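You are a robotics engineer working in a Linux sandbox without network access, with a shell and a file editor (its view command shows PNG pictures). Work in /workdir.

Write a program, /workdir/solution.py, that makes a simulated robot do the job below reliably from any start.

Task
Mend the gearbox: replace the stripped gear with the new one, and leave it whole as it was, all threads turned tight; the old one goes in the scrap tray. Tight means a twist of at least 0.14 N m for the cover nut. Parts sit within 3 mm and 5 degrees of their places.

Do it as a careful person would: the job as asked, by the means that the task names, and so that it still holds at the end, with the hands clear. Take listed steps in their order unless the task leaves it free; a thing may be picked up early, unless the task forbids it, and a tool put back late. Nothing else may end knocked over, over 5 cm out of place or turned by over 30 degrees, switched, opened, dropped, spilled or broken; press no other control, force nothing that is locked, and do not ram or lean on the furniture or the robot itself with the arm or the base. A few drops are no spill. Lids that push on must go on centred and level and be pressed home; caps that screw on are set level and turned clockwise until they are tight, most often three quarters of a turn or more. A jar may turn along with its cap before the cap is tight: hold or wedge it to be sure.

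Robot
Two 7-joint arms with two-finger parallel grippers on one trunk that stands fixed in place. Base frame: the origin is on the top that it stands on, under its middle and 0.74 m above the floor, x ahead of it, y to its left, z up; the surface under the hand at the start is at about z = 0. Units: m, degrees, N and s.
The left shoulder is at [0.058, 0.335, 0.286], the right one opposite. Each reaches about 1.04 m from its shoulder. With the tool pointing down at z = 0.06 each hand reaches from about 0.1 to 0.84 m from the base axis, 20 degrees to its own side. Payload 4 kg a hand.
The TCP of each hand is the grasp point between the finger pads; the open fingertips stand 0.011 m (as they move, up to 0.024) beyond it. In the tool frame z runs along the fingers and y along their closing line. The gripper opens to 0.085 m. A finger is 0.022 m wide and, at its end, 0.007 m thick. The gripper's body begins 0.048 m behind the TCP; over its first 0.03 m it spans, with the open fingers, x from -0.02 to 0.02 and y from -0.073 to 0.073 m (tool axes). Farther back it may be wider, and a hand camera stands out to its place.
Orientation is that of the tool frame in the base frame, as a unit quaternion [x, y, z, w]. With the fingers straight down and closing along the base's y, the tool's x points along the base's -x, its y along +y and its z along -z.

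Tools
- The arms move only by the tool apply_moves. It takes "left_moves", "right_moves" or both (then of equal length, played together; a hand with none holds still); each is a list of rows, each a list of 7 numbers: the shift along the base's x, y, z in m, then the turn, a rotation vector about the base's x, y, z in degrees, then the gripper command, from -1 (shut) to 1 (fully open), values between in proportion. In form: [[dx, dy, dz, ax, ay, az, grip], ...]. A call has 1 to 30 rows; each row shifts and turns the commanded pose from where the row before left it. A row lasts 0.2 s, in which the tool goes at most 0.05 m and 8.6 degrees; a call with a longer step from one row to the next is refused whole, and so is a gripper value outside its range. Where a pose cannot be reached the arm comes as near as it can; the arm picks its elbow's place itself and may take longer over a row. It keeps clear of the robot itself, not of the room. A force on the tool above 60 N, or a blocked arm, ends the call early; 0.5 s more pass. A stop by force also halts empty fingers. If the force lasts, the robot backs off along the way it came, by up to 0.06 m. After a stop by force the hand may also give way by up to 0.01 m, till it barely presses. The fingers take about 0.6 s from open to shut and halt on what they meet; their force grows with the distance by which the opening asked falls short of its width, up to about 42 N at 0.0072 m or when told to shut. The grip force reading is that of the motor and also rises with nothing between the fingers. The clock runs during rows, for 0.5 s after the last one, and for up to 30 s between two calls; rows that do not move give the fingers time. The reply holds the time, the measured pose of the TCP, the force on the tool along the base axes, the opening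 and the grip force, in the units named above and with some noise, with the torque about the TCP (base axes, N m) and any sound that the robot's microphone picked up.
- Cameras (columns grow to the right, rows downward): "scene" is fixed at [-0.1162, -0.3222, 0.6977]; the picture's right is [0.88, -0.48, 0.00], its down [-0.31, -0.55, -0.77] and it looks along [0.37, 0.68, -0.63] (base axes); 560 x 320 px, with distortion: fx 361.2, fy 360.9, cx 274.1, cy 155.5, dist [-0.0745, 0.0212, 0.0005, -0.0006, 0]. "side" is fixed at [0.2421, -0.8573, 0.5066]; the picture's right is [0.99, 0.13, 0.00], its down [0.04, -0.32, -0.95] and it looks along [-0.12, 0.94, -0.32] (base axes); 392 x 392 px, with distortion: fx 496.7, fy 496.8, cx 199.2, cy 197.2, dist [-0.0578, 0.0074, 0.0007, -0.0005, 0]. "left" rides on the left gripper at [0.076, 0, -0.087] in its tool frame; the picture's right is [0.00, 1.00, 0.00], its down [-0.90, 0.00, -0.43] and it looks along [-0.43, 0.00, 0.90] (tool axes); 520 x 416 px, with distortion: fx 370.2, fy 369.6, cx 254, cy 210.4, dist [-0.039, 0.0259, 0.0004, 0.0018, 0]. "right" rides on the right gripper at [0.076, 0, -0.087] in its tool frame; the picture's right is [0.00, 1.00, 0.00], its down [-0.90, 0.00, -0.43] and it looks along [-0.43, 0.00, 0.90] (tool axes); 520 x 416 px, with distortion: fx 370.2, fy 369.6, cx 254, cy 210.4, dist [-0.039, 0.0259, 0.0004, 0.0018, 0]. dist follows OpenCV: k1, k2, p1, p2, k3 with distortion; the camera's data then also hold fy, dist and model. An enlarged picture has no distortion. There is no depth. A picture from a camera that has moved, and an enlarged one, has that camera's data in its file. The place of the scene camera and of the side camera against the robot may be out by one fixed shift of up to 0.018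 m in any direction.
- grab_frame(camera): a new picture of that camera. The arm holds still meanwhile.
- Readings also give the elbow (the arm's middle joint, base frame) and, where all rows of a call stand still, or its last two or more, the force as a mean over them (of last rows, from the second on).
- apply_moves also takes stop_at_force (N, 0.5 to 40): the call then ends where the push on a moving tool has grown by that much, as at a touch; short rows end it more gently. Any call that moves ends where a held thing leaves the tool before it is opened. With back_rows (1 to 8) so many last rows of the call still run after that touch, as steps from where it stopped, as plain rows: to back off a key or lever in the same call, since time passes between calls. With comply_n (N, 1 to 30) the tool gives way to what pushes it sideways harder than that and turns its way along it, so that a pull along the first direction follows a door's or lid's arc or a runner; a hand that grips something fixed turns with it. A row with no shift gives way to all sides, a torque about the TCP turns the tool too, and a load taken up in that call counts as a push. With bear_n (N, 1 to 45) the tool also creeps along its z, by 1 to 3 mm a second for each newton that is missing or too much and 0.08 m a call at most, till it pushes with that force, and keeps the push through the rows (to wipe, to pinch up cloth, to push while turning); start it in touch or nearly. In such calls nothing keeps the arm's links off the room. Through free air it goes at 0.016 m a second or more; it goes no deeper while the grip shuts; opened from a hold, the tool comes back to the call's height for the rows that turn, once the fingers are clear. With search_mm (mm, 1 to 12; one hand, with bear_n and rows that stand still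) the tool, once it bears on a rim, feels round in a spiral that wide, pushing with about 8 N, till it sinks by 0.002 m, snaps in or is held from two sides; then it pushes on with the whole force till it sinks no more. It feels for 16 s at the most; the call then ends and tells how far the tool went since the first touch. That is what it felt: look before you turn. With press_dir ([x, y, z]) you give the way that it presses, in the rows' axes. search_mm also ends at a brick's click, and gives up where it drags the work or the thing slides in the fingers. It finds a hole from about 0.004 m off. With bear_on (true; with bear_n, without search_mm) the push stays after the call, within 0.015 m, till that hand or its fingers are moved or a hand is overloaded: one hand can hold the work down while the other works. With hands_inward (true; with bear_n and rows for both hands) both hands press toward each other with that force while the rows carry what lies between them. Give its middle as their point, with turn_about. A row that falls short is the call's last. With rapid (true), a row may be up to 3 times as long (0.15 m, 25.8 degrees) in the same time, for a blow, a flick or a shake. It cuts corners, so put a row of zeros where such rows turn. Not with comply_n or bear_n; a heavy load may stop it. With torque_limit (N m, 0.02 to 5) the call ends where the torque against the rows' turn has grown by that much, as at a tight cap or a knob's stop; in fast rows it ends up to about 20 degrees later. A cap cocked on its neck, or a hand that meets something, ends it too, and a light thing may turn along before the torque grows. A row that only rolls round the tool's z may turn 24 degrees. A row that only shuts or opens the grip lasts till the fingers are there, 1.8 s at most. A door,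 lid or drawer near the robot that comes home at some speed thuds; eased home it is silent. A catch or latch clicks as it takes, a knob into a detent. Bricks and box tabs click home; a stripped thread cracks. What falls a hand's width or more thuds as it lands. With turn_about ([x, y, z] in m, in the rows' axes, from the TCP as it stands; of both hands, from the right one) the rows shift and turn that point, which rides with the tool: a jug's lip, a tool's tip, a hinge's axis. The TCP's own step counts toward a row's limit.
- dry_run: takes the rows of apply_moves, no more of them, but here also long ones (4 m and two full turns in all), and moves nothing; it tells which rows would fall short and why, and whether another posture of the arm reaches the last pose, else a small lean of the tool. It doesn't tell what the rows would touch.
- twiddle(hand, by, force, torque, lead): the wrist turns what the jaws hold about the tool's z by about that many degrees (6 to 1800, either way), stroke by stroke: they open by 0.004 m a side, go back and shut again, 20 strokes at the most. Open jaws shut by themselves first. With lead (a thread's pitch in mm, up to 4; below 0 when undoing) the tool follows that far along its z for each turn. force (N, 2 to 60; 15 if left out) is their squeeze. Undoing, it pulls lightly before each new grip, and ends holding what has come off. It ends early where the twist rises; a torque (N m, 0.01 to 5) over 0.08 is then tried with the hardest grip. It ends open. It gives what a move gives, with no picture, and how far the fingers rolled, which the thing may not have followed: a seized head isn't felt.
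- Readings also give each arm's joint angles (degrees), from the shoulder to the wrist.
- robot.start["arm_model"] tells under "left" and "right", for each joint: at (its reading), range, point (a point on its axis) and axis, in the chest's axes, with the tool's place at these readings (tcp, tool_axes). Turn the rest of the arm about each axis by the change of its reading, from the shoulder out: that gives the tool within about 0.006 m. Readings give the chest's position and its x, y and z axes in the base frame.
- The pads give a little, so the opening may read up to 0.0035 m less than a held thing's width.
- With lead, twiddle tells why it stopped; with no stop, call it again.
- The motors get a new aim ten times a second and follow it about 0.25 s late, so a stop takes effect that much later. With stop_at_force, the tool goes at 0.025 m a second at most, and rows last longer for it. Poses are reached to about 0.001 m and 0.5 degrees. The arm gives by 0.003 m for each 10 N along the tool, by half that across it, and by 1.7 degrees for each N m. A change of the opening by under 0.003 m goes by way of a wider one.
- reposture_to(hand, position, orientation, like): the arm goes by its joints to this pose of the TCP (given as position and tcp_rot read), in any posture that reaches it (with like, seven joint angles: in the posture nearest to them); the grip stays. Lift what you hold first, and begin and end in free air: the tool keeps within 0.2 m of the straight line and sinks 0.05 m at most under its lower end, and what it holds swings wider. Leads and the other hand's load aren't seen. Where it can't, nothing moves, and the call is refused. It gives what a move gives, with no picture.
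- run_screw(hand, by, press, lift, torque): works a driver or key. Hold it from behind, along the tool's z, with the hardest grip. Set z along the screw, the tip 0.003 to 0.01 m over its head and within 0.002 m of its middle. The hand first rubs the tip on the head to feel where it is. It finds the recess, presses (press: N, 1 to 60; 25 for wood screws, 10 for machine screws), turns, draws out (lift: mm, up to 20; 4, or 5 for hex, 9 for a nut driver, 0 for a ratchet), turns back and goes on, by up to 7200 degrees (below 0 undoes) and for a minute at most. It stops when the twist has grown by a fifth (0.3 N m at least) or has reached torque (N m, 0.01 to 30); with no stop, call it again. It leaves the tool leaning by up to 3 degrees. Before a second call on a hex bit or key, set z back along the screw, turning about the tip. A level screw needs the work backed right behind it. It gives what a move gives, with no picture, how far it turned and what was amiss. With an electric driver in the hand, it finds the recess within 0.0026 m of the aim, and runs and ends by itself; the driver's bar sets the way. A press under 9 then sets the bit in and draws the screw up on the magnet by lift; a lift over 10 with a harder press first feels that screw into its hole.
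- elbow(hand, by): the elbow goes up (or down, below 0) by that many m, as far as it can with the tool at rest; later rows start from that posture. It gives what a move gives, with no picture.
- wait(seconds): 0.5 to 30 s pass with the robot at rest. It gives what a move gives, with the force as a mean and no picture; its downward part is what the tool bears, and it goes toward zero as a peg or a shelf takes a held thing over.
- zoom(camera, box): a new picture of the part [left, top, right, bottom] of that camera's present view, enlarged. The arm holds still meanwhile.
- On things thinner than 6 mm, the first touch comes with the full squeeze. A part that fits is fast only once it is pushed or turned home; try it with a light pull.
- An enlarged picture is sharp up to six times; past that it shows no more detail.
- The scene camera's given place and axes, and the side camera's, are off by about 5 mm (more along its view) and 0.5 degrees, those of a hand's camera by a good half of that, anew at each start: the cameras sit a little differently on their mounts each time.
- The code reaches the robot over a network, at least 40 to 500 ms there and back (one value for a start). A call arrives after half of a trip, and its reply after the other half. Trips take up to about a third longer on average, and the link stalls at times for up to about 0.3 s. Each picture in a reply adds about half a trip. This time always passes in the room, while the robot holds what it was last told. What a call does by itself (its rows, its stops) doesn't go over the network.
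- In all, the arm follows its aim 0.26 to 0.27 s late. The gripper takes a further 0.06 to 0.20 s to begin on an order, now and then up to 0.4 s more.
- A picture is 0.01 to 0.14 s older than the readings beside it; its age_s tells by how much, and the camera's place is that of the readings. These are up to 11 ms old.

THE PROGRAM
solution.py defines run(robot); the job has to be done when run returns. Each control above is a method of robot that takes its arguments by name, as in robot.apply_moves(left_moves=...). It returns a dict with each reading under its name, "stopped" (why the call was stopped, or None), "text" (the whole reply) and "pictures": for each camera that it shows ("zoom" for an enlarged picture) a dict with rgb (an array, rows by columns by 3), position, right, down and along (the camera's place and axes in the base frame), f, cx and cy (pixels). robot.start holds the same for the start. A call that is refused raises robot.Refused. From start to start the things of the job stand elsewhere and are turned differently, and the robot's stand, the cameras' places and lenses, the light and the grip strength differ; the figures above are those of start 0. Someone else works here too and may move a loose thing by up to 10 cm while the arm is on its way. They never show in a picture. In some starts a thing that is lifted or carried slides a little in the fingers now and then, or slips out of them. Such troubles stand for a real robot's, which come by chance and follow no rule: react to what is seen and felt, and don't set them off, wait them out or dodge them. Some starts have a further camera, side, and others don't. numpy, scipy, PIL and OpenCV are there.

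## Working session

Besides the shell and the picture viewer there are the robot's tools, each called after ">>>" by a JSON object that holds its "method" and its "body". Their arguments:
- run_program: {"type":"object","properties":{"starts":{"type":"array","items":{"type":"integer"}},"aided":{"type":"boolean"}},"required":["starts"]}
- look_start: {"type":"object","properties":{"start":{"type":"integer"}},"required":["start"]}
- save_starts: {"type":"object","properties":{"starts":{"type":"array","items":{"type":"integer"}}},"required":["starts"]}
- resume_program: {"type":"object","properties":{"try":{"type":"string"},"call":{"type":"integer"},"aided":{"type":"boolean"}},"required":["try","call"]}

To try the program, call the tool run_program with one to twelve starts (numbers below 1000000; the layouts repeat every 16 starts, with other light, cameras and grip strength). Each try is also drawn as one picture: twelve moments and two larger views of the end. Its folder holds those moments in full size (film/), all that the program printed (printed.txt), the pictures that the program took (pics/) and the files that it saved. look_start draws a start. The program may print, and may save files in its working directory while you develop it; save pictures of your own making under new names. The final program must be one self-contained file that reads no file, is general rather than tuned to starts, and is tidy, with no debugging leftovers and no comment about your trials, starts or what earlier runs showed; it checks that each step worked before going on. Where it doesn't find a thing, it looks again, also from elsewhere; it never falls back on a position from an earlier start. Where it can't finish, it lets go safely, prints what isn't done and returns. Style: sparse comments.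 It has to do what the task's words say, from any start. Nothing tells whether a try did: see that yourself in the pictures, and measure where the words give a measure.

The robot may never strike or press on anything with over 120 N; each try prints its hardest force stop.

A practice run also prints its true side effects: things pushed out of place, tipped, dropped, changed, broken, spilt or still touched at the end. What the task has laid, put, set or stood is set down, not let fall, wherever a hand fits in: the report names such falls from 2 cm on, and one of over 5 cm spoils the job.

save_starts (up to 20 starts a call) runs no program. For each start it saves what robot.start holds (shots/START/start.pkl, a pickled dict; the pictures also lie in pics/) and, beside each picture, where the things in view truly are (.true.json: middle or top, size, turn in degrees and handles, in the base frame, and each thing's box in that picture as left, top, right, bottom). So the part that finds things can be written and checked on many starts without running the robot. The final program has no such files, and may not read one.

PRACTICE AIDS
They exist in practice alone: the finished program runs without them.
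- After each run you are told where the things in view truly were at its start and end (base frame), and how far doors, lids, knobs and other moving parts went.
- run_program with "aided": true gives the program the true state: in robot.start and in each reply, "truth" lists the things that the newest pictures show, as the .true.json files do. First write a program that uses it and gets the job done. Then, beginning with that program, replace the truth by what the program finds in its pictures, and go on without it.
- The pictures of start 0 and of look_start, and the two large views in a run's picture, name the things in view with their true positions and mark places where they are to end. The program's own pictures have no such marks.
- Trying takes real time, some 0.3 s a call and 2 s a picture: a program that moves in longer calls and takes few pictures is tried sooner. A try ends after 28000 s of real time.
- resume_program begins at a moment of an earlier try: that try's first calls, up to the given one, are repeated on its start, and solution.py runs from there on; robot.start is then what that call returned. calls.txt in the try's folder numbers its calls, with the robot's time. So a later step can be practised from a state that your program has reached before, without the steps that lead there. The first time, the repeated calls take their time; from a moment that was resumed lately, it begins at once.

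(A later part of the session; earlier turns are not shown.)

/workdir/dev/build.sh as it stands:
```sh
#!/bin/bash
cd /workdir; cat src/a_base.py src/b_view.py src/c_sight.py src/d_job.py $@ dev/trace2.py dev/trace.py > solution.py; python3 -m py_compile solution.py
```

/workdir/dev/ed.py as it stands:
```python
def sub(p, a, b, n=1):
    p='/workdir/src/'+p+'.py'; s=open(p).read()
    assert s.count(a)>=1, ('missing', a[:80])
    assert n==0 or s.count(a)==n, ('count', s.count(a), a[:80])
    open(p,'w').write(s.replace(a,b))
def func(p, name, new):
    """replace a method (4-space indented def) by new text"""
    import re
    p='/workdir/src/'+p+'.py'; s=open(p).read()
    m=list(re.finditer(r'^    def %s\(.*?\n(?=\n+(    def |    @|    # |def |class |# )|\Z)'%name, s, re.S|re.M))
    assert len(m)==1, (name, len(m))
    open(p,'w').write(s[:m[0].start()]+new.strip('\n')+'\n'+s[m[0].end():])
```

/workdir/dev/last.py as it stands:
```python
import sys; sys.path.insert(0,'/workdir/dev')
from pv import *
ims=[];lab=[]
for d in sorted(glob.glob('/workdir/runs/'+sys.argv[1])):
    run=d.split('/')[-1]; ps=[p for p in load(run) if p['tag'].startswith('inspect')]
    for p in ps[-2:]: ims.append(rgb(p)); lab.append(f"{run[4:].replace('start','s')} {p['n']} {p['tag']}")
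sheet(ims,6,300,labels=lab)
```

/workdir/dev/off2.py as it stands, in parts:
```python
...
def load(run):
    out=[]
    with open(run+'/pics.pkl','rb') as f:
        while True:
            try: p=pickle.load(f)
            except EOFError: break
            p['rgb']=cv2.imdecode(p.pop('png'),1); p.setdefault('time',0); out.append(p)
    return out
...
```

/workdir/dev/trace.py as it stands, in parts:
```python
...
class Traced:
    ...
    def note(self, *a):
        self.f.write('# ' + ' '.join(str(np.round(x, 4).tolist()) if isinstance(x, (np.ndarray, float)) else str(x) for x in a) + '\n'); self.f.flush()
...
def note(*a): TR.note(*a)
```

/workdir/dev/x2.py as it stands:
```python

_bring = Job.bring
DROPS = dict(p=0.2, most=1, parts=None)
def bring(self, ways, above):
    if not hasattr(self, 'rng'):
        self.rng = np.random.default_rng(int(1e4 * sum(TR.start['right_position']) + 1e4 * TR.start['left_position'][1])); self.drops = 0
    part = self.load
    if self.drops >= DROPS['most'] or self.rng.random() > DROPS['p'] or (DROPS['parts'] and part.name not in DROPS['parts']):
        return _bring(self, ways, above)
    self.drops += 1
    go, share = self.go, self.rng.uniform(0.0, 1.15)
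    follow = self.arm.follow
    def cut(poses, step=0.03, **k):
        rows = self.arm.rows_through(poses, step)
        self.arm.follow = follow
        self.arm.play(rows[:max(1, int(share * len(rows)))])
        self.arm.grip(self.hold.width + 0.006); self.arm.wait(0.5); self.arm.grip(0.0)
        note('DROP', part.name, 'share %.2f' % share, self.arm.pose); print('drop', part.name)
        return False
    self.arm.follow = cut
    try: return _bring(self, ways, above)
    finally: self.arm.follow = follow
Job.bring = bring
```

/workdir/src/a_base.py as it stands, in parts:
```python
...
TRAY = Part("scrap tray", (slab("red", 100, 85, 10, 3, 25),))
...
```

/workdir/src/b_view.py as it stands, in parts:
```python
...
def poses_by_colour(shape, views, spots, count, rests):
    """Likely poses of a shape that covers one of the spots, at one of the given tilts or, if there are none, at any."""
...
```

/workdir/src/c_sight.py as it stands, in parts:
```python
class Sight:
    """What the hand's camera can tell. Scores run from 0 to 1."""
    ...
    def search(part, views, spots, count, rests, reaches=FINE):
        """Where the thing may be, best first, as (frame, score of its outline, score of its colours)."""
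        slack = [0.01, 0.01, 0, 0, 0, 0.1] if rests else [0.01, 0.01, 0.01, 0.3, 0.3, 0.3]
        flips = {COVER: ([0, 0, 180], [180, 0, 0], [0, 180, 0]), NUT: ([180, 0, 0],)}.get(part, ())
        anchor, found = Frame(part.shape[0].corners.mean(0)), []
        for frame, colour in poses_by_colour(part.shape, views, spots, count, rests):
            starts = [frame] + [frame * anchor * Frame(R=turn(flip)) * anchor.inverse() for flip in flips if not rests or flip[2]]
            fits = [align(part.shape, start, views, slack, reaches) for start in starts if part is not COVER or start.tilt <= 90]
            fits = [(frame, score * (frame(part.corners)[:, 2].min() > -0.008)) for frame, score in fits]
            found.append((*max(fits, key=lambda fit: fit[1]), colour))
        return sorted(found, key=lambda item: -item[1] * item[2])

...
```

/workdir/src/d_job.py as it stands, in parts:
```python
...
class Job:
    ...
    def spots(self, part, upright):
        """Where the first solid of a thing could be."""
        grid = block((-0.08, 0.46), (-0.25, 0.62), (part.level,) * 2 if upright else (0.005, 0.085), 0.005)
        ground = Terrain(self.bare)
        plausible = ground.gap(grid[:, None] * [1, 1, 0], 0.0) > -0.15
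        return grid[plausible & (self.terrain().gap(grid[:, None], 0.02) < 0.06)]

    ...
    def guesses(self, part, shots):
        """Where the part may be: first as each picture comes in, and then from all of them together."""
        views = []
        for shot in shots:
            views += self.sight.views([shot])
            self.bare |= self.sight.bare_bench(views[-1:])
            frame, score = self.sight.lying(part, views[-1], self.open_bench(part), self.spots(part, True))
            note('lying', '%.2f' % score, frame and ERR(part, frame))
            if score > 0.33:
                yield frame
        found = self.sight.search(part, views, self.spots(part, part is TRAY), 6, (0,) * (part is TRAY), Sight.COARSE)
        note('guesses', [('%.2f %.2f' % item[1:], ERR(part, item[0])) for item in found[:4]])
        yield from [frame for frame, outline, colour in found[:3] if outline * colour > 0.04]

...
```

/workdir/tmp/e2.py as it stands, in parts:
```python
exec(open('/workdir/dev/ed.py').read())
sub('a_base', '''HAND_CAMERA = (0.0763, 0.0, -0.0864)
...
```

```bash
cd /workdir; for r in 020_start1 021_start0 021_start1; do echo "-- $r"; grep "twi " runs/$r/log.txt | sed -E 's/(new g|spind|cover|strip)\[[^]]*\] y-?[0-9]+ t[0-9]+//g' | cut -c1-330 | tail -4; done; for f in dev/e1[5-9].py dev/e2[0-2].py; do echo "#### $f"; head -c 900 $f; done 2>/dev/null | head -120
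```

```text
-- 020_start1
356 twi t629.2 [160.5 227.5 87.0] y-223.9 l0.0 F[0.3, 0.4, -0.6] Mz0.02 w30.7 g0 by=60,forc=40,torq=0.15 nut[160, 228, 69] y29 t0 fingers rolled: 60.0 | strokes: 2
360 twi t648.2 [160.4 227.5 87.8] y-223.3 l-0.1 F[-0.7, -1.1, 0.6] Mz-0.02 w31.0 g0 by=60,forc=40,torq=0.2 nut[160, 228, 69] y28 t0 fingers rolled: 60.0 | strokes: 2
-- 021_start0
75 twi t110.0 [160.2 227.6 88.2] y-150.2 l0.4 F[-0.4, 0.5, -1.4] Mz-0.01 w29.9 g0 by=30,forc=40,torq=0.14 fingers rolled: 0.0 | strokes: 2 | stopped: the twist at the wrist rose to the torque asked for
-- 021_start1
78 twi t161.3 [159.8 227.1 87.9] y-179.2 l-0.3 F[0.1, 0.2, -0.3] Mz0.01 w30.6 g0 by=30,forc=40,torq=0.14 nut[160, 228, 69] y-104 t0  fingers rolled: 30.0 | strokes: 2
#### dev/e15.py
def run(robot):
    j=Job(robot); a=j.arm; a.left_away(np.array([0.16,0.23])); a.grip(0.028)
    a.follow([[0.25,0.05,0.33,0,0],[0.19,0.12,0.2,0,0],[0.19,0.12,0.2,-150,0],[0.16,0.228,0.12,-150,0]])
    note('noise wait')
    for k in range(8): a.reply=robot.wait(seconds=0.5)
    note('noise still')
    for k in range(8): a.play([a.row()])
    note('noise updown')
    for k in range(8): a.shift([0,0,0.003*(-1)**k])
    P=np.array([0.16,0.228,0.0883,-150,0])
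    def regrip():
        a.grip(0.028); a.follow([P]); a.settle(P,0.001); a.grip(0)
    for lim in (0.05,0.08,0.1,0.12,0.14,0.16,0.2):
        note('limit',lim); regrip(); a.play(j.stroke(-30,0,1.0),torque_limit=lim)
    for sp in (4,12,24):
        note('speed',sp); regrip(); a.play(j.stroke(-96,0,sp))
    note('twiddle'); regrip(); a.reply=robot.twiddle(hand='right',by=30,force=40,torque=0.14)
    for lim in (0.05,0.08,0.1,0.12,0.14#### dev/e16.py
def run(robot):
    j=Job(robot); a=j.arm; a.left_away(np.array([0.16,0.23])); a.grip(0.028)
    a.follow([[0.25,0.05,0.33,0,0],[0.19,0.12,0.2,0,0],[0.19,0.12,0.2,-150,0],[0.16,0.228,0.12,-150,0]])
    P=np.array([0.16,0.228,0.076+0.0243+0.002,-150,0])
    for w,f in ((0.014,15),(0.014,25),(0.014,35),(0.010,45),(0.014,45),(0.016,45)):
        note('press',w,f); a.grip(w); a.follow([P]); a.settle(P,0.0008)
        a.play([a.row()]*6,bear_n=f)
        a.play(j.stroke(-40,0,2.0),bear_n=f)
        a.shift([0,0,0.02])
    a.grip(0.028); a.shift([0,0,0.02])
#### dev/e17.py
def run(robot):
    j=Job(robot); a=j.arm; a.left_away(np.array([0.16,0.23])); a.grip(0.028)
    a.follow([[0.25,0.05,0.33,0,0],[0.19,0.12,0.2,0,0],[0.19,0.12,0.2,-150,0],[0.16,0.228,0.12,-150,0]])
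    P=np.array([0.16,0.228,0.0883,-150,0])
    def regrip(P=P):
        a.grip(0.028); a.follow([P]); a.settle(P,0.001); a.grip(0)
    note('plain'); regrip(); a.play(j.stroke(-60,0,3.0)); a.grip(0.028); a.shift([0,0,0.03])
    for w,d in ((0.0135,0.004),(0.012,0.006),(0.0105,0.008),(0.009,0.009)):
        note('wedge',w,d)
        Q=np.array([0.16+0.023,0.228,0.0883,-170,0]); x=attitude(-170)[:,0]; Q[:2]=P[:2]+x[:2]*0.023
        a.follow([Q+[0,0,0.03,0,0]]); a.grip(w); a.follow([Q]); a.settle(Q,0.001)
        a.shift(-x*0.008,0.001,stop_at_force=3)
        a.shift(-x*d*0.5,0.001); a.shift(-x*d*0.5,0.001)
        C=np.array([0.16,0.228,0.0883])
        for k in range(2):
            rows=[]; #### dev/e18.py
def run(robot):
    j=Job(robot); a=j.arm; a.left_away(np.array([0.16,0.23])); a.grip(0.028)
    a.follow([[0.25,0.05,0.33,0,0],[0.19,0.12,0.2,0,0],[0.19,0.12,0.2,-150,0],[0.16,0.228,0.12,-150,0]])
    P=np.array([0.16,0.228,0.0905,-150,0]); C=np.array([0.16,0.228,0.071])
    def regrip(P=P):
        a.grip(0.028); a.follow([P]); a.settle(P); a.grip(0)
    def cock(tilts,rolls):
        rows=[]; R=a.aim.R.copy(); R0=R.copy(); t=r=0; p=a.aim.p.copy(); arm=R0.T@(p-C); 
        for dt,dr in zip(tilts,rolls):
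            t+=dt; r+=dr; Q=turn([0,0,r])@R0@turn([t,0,0]); q=C+Q@arm
            rows.append([*(q-p),*Rotation.from_matrix(Q@R.T).as_rotvec(degrees=True),a.command]); R=Q; p=q
        a.play(rows)
    V={'static':([1]*5+[0]*15,[0]*5+[-2]*15),'slow':([0.4]*25,[-1.5]*25),'mid':([1]*10,[-3]*10),'fast':([3]*4,[-6]*4),'rock':(([2]*3+[-2]*6+[2]*3)*2,[-3]*24)}
    weak=TR.truth['new gear']['c#### dev/e19.py
def run(robot):
    j=Job(robot); a=j.arm; a.left_away(np.array([0.16,0.23])); a.grip(0.028)
    a.follow([[0.25,0.05,0.33,0,0],[0.19,0.12,0.2,0,0],[0.19,0.12,0.2,-150,0],[0.16,0.228,0.12,-110,0]])
    P=np.array([0.16,0.228,0.0885,-110,0])
    def regrip(P=P):
        a.grip(0.028); a.follow([P]); a.settle(P); a.grip(0)
    regrip(); strong=a.reply['right_grasp_force']>35
    if strong:
        for k in range(12):
            note('slip'); a.play(j.stroke(-60,0,2.0)); regrip()
    else:
        a.grip(0.028); a.shift([0,0,0.02])
        Q=np.array([0.16,0.228,0.076+0.0243+0.002,-150,0])
        for w in (0.014,0.016,0.014):
            note('press',w); a.grip(w); a.follow([Q]); a.settle(Q)
            a.shift([0,0,-0.004],0.002,stop_at_force=4)
            for k in range(6):
                F=a.force; d=np.r_[F[:2]/1300*0.8,(F[2]-50)/3300*0.8]; d[2]=max(d[2],-0.005)
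                a.sh#### dev/e20.py
def run(robot):
    j=Job(robot); a=j.arm; a.left_away(np.array([0.16,0.23])); a.grip(0.028)
    a.follow([[0.25,0.05,0.33,0,0],[0.19,0.12,0.2,0,0],[0.19,0.12,0.2,-150,0],[0.16,0.228,0.12,-150,0]])
    P=np.array([0.16,0.228,0.0885,-150,0]); out=[]
    a.follow([P]); a.settle(P); a.grip(0)
    def rd(tag):
        m=[a.reply['right_moment'][2]]
        for k in range(5): m.append(robot._r.dry_run(right_moves=[[0,0,0,0,0,0,-1]]).get('right_moment',[0,0,9])[2]) if k==0 and not out else None
        r=robot._r.grab_frame(camera='side') if not out else None
        if r: print([k for k in r], m)
        out.append((tag,a.reply['time_s'],a.pose[3],TR.truth['nut']['yaw'],m[0]))
    for cyc in range(2):
        for k in range(30): a.play([a.row(roll=-0.5)]*2); rd('cw')
        for k in range(4): a.reply=robot.wait(seconds=0.5); rd('wait')
        for k in range(34): a.play([a.row(roll=0.5)]*2);#### dev/e21.py
def run(robot):
    j=Job(robot); a=j.arm; a.left_away(np.array([0.16,0.23])); a.grip(0.028)
    a.follow([[0.25,0.05,0.33,0,0],[0.19,0.12,0.2,0,0],[0.19,0.12,0.2,-150,0],[0.16,0.228,0.12,-150,0]])
    A=TR.truth['new gear']['centre'][1]>0.3
    Q=np.array([0.16,0.228,0.076+0.0243+0.002,-150,0])
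    for w in (0.012,0.012,0.012,0.012):
        note('press',w); a.grip(w); a.follow([Q]); a.settle(Q)
        a.play([a.row()]*14,bear_n=45,comply_n=1.5)
        for k in range(2):
            if A: a.play([a.row(roll=-1)]*14,bear_n=45,comply_n=1.5)
            else: a.play([a.row(roll=-1)]*14,bear_n=45)
        a.shift([0,0,0.025]); a.grip(0.028)
#### dev/e22.py


def run(robot):
    j=Job(robot); a=j.arm; j.survey(); rng=np.random.default_rng(int(abs(robot.start['right_position'][1])*1e4))
    def drop(part):
        j.places[part]=j.sight.true(part)
        try: target=j.free_spot()
        except Trouble: target=Frame([0.2,0.02,0])
        goal=j.hold_pose(target.p+UP*rng.uniform(0.03,0.075),a.pose[3])
        poses=j.route(goal) or j.route(j.hold_pose(target.p+UP*0.08,-180))
        rows=a.rows_through(poses[:-1],0.03); a.set_opening(part.opening+0.01)
        for r in rows[-2:]: r[6]=a.command
        a.play(rows[-30:]) if len(rows)<=30 else (a.play(rows[:30]),a.play(rows[30:]))
```

```bash
cd /workdir; tail -n +14 dev/e20.py; grep -l "rd('cw')" runs/*/solution.py; for r in $(grep -l "rd('cw')" runs/*/solution.py); do d=$(dirname $r); ls $d; cut -c1-1500 $d/printed.txt | head -20; done
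```

```text
        for k in range(4): a.reply=robot.wait(seconds=0.5); rd('wait')
        for k in range(34): a.play([a.row(roll=0.5)]*2); rd('ccw')
    pickle.dump(out,open('out.pkl','wb'))
    a.grip(0.028); a.shift([0,0,0.03])
runs/027_start0/solution.py
runs/027_start5/solution.py
calls.txt
film
film.png
log.txt
out.pkl
pics
pics.pkl
printed.txt
solution.py
['stopped', 'text', 'taken', 'truth', 'pictures'] [0.06, 9]
sim 157 s, real 273 s, 146 calls
calls.txt
film
film.png
log.txt
out.pkl
pics
pics.pkl
printed.txt
solution.py
['stopped', 'text', 'taken', 'truth', 'pictures'] [0.03, 9]
sim 162 s, real 262 s, 150 calls
```

```bash
cd /workdir; python3 - <<'E'
import pickle, numpy as np
for r in ('027_start0','027_start5'):
    o=pickle.load(open(f'runs/{r}/out.pkl','rb')); print(r)
    for k in range(0,len(o),4):
        c=o[k:k+4]; print(c[0][0], '%.0f'%np.mean([x[2] for x in c]), '%.1f'%np.mean([x[3] for x in c]), '%.2f'%np.mean([x[4] for x in c]), end=' | ')
    print()
E
grep -h "app1 " runs/027_start0/log.txt | head -3 | cut -c1-140; grep -h "app1 " runs/027_start5/log.txt | head -3 | cut -c1-140
for r in 026_start0 026_start2; do echo $r; grep "app30" runs/$r/log.txt | sed -E 's/(new g|spind|cover|strip)\[[^]]*\] y-?[0-9]+ t[0-9]+//g' | cut -c1-140 | head -14; done
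```

```text
027_start0
cw -153 -92.5 0.07 | cw -157 -95.8 0.07 | cw -160 -99.5 0.10 | cw -164 -102.8 0.15 | cw -168 -104.8 0.18 | cw -172 -107.0 0.16 | cw -176 -108.2 0.20 | cw -180 -109.0 0.13 | wait -179 -109.0 -0.08 | ccw -176 -106.5 -0.13 | ccw -172 -102.5 -0.11 | ccw -168 -98.5 -0.08 | ccw -164 -94.5 -0.02 | ccw -160 -90.5 -0.04 | ccw -156 -86.5 -0.01 | ccw -152 -82.5 -0.04 | ccw -148 -78.8 -0.02 | cw -148 -79.5 0.03 | cw -153 -83.5 0.06 | cw -156 -87.5 0.06 | cw -160 -91.2 0.07 | cw -164 -94.8 0.06 | cw -169 -98.8 0.11 | cw -172 -102.2 0.14 | cw -176 -104.8 0.08 | wait -175 -104.8 -0.11 | ccw -172 -101.5 -0.09 | ccw -168 -97.5 -0.08 | ccw -164 -93.5 -0.04 | ccw -160 -89.5 -0.03 | ccw -156 -85.5 -0.01 | ccw -152 -81.5 -0.02 | ccw -148 -77.5 -0.03 | ccw -144 -73.5 0.00 | 
027_start5
cw -153 -90.0 0.06 | cw -157 -90.0 0.04 | cw -161 -90.0 0.04 | cw -165 -90.0 0.04 | cw -168 -90.0 0.06 | cw -173 -90.0 0.07 | cw -177 -90.0 0.07 | cw -180 -90.0 0.07 | wait -179 -90.0 0.04 | ccw -176 -90.0 0.07 | ccw -172 -90.0 0.03 | ccw -168 -90.0 0.04 | ccw -164 -90.0 0.04 | ccw -160 -90.0 0.04 | ccw -156 -90.0 0.01 | ccw -152 -90.0 0.03 | ccw -148 -90.0 0.02 | cw -149 -90.0 0.06 | cw -153 -90.0 0.05 | cw -156 -90.0 0.07 | cw -160 -90.0 0.03 | cw -165 -90.0 0.04 | cw -169 -90.0 0.05 | cw -173 -90.0 0.04 | cw -176 -90.0 0.08 | wait -175 -90.0 0.04 | ccw -172 -90.0 0.04 | ccw -168 -90.0 0.02 | ccw -164 -90.0 0.03 | ccw -160 -90.0 0.04 | ccw -156 -90.0 0.02 | ccw -152 -90.0 0.03 | ccw -148 -90.0 0.04 | ccw -144 -90.0 0.02 | 
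4 app1 t9.5 [373.7 42.6 244.9] y0.1 l-0.0 F[-0.3, -0.3, -0.7] M[0.0, -0.01, -0.05] w28.1 g0  
7 app1 t17.7 [160.1 228.3 88.5] y-149.9 l0.0 F[-0.4, 0.7, 0.6] M[0.0, -0.01, -0.02] w28.1 g0  
8 app1 t18.9 [160.3 228.1 88.4] y-149.9 l0.0 F[0.1, -1.3, 1.1] M[-0.04, -0.06, 0.04] w20.2 g42  
5 app1 t12.4 [375.2 28.3 340.0] y0.0 l0.0 F[0.2, 0.0, 0.0] M[0.02, -0.04, 0.01] w28.0 g0  
8 app1 t20.4 [160.9 230.6 92.8] y-150.0 l0.5 F[-0.7, 1.3, 12.1] M[0.21, 0.04, -0.03] w28.1 g1  
9 app1 t21.2 [161.2 229.9 92.7] y-150.0 l0.7 F[1.4, 1.9, 15.3] M[0.33, 0.04, 0.03] w28.1 g2  
026_start0
12 app30 t27.6 [160.8 227.8 88.6] y-169.8 l0.1 F[0.6, -0.3, 3.1] M[-0.01, 0.0, 0.16] w20.0 g42  nut[160, 228, 69] y-111 t0 
17 app30 t39.5 [161.0 227.8 88.4] y-169.8 l0.2 F[1.5, -1.4, 0.2] M[0.04, -0.01, 0.18] w20.0 g42  nut[160, 228, 69] y-112 t0 
24 app30 t53.1 [160.4 227.8 88.3] y-170.0 l0.1 F[1.7, -3.5, 3.2] M[0.0, 0.07, 0.13] w19.7 g41  nut[160, 228, 69] y-114 t0 
29 app30 t65.3 [159.2 227.4 88.4] y-169.8 l0.1 F[-0.1, 0.0, 0.7] M[0.0, -0.03, 0.17] w20.2 g42  nut[160, 228, 69] y-115 t0 
36 app30 t78.7 [159.9 227.6 88.5] y-169.8 l-0.0 F[-0.2, -1.9, 1.9] M[-0.06, -0.05, 0.19] w20.0 g41  nut[160, 228, 69] y-117 t0 
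42 app30 t92.0 [160.4 227.9 86.7] y-170.0 l-0.1 F[-0.1, 0.2, -0.7] M[-0.11, -0.06, 0.14] w20.2 g42  nut[160, 228, 69] y-118 t0 
48 app30 t105.4 [160.2 227.6 89.1] y-169.9 l-0.0 F[2.4, -1.4, 0.2] M[0.1, 0.06, 0.15] w20.0 g42  nut[160, 228, 69] y-119 t0 
53 app30 t117.6 [160.1 227.6 88.8] y-169.9 l-0.1 F[1.7, -0.7, -0.2] M[0.03, 0.04, 0.14] w20.1 g42  nut[160, 228, 69] y-120 t0 
58 app30 t129.8 [161.1 227.9 89.0] y-169.6 l0.1 F[1.2, -2.0, 0.2] M[0.04, -0.03, 0.2] w20.1 g42  nut[160, 228, 69] y-121 t0 
65 app30 t143.0 [160.1 227.7 89.3] y-169.7 l0.1 F[0.9, -1.3, -0.1] M[0.13, -0.04, 0.11] w20.0 g42  nut[160, 228, 69] y-122 t0 
70 app30 t154.9 [159.3 227.6 88.4] y-169.6 l0.2 F[0.5, -0.6, 0.7] M[0.0, -0.02, 0.11] w19.8 g42  nut[160, 228, 69] y-123 t0 
75 app30 t166.9 [159.8 227.5 88.5] y-169.6 l-0.2 F[0.0, -0.8, 0.0] M[0.15, 0.04, 0.14] w20.1 g42  nut[160, 228, 69] y-124 t0 
026_start2
```

```bash
cd /workdir; cat > tmp/e3.py <<'E'
exec(open('/workdir/dev/ed.py').read())
sub('d_job', '''        found = self.sight.search(part, views, self.spots(part, part is TRAY), 6, (0,) * (part is TRAY), Sight.COARSE)
        note('guesses\'''', '''        found = self.sight.search(part, views, self.spots(part, part is TRAY), 6 * bool(views), (0,) * (part is TRAY), Sight.COARSE)
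        note('guesses\'''') if False else None
sub('c_sight', '''        for frame, colour in poses_by_colour(part.shape, views, spots, count, rests):''', '''        for frame, colour in poses_by_colour(part.shape, views, spots, count, rests) if views else ():''')
E
python3 tmp/e3.py; python3 dev/last.py '046_*'; grep "^#" runs/046_start65/log.txt | awk '/== pick new gear/{p=1} p' | cut -c1-160 | head -50;  grep "^#" runs/046_start68/log.txt | awk '/TROUBLE/{p=1} p' | cut -c1-160 | head -40
```

```text
# == pick new gear
# look new gear 0.23 err [-3.1, -35.3, 10.0] t0/112
# TROUBLE the new gear is not where it was
# == find new gear
# lying 0.52 err [-0.5, -0.6, 0.5] t112/112
# watch 0.65 err [-0.1, -0.1, 0.5] t112/112
# velocity [-0.013, -0.0027, 0.0] 0.61 0.61
# inspect new gear 0.68 err [0.2, -0.1, 0.5] t113/112
# == pick new gear
# look new gear 0.60 err [0.1, -0.3, 0.5] t113/112
# held new gear 0.60 err [-0.3, -0.7, 0.7] t112/112 change [0.5, -0.3, 0.0]
# == set down new gear
# held new gear 0.63 err [0.8, 0.6, 0.3] t36/37 change [0.1, -0.1, 0.0]
# short -0.533
# look new gear 0.62 err [0.6, 0.9, 1.4] t37/37
# == find new gear
# lying 0.53 err [0.0, 0.7, 0.7] t37/37
# watch 0.60 err [0.1, 0.3, 0.7] t37/37
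# velocity [-0.0228, -0.0084, -0.0] 0.55 0.56
# inspect new gear 0.63 err [0.3, 0.3, 0.7] t37/37
# == pick new gear
# look new gear 0.47 err [-0.1, 0.1, 0.7] t37/37
# held new gear 0.41 err [0.1, -0.2, 0.8] t36/37 change [0.3, -0.0, 0.0]
# == set down new gear
# held new gear 0.49 err [0.1, -0.7, -1.4] t1/1 change [0.2, 0.0, 1.9]
# short -1.121
# look new gear 0.48 err [-1.1, -1.0, 0.0] t0/0
# == pick new gear
# look new gear 0.54 err [-0.1, 0.2, 0.0] t0/0
# held new gear 0.51 err [-0.2, -0.4, -0.0] t0/1 change [0.6, 0.0, 0.0]
# == seat new gear
# held new gear 0.52 err [-0.2, -0.8, 0.2] t1/0 change [0.3, -0.1, 0.0]
# short 0.0123
# look new gear 0.51 err [0.3, 0.1, -0.0] t1/0
# == pick spindle
# look spindle 0.67 err [0.8, -0.6, -1.5] t0/0
# held spindle 0.65 err [0.8, -0.5, -1.5] t0/1 change [1.0, -0.1, 0.0]
# == seat spindle
# held spindle 0.75 err [-0.0, 0.4, -1.6] t1/1 change [0.2, -0.0, 0.0]
# short -1.0158
# look spindle 0.69 err [-0.3, -0.6, -0.5] t0/0
# == pick cover
# look cover 0.74 err [-0.2, -0.9, -0.0] t0/0
# held cover 0.73 err [-0.1, -0.3, -0.0] t0/0 change [0.4, 0.0, 0.0]
# == seat cover
# held cover 0.64 err [-0.3, 0.5, 0.2] t0/0 change [0.2, -0.0, 0.0]
# short -0.2012
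# look cover 0.59 err [0.5, 0.4, 0.0] t0/0
# == pick nut
# look nut 0.76 err [0.2, 0.6, 0.0] t0/0
# TROUBLE the cover has slipped out
# == find cover
# lying 0.57 err [-1.7, -0.9, 0.0] t0/0
# watch 0.68 err [-0.8, -0.1, 0.0] t0/0
# velocity [0.0099, -0.0062, 0.0] 0.65 0.65
# inspect cover 0.71 err [-0.9, -0.2, 0.0] t0/0
# == pick cover
# look cover 0.09 err [5.7, 72.1, -0.0] t0/0
# TROUBLE the cover is not where it was
# == find cover
# lying 0.60 err [-1.3, 0.4, 0.0] t0/0
# watch 0.68 err [-0.5, -0.5, 0.0] t0/0
# velocity [-0.0016, 0.0249, 0.0] 0.65 0.65
# inspect cover 0.69 err [-0.5, -0.6, 0.0] t0/0
# == pick cover
# look cover 0.66 err [-0.4, -0.8, 0.0] t0/0
# held cover 0.66 err [-0.4, -0.3, -0.0] t1/0 change [0.6, 0.4, 0.0]
# == set down cover
# held cover 0.59 err [-0.9, -0.4, -0.1] t0/0 change [-0.8, -0.0, 0.0]
# short 0.3981
# look cover 0.65 err [-0.9, -0.7, 0.0] t0/0
# == pick spindle
# look spindle 0.60 err [-0.7, -0.5, -0.5] t1/0
# held spindle 0.58 err [-0.6, -0.9, -0.5] t1/0 change [0.6, 0.2, 0.0]
# == put in cover
# held spindle 0.65 err [-0.2, -0.0, -0.1] t1/1 change [-0.1, 0.2, 0.0]
# look cover 0.69 err [-0.9, -0.1, -0.0] t0/0
# short -0.1146
# look spindle 0.61 err [-0.1, -0.6, -1.5] t0/0
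# == pick stripped gear
# look stripped gear 0.59 err [-1.1, -0.2, -0.0] t1/0
# held stripped gear 0.55 err [0.0, 0.2, -0.0] t1/1 change [-0.4, 0.2, 0.0]
# == put in scrap tray
# held stripped gear 0.67 err [-0.2, 0.4, -0.8] t0/1 change [-0.1, 0.3, 0.0]
# look scrap tray 0.79 err [-0.5, 1.3, -0.5] t0/0
# short -0.0026
# look stripped gear 0.65 err [-0.8, 0.2, 0.0] t0/0
# == pick new gear
# look new gear 0.51 err [-1.1, -0.2, 0.0] t0/0
# held new gear 0.54 err [-0.8, -1.0, -0.0] t0/1 change [1.0, 0.1, 0.0]
```

View /workdir/tmp/a.png

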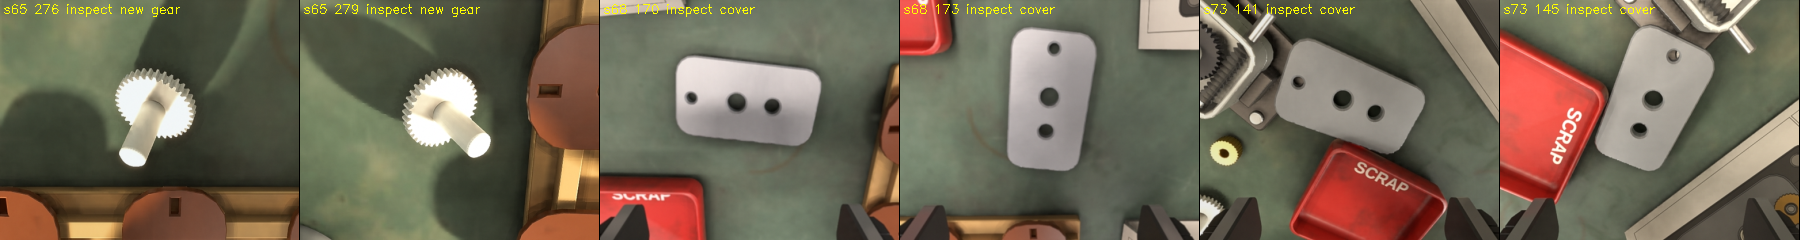

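```bash
cd /workdir; dev/build.sh dev/x2.py; cp -r src tmp/src_v4
```

```text
(no output)
```

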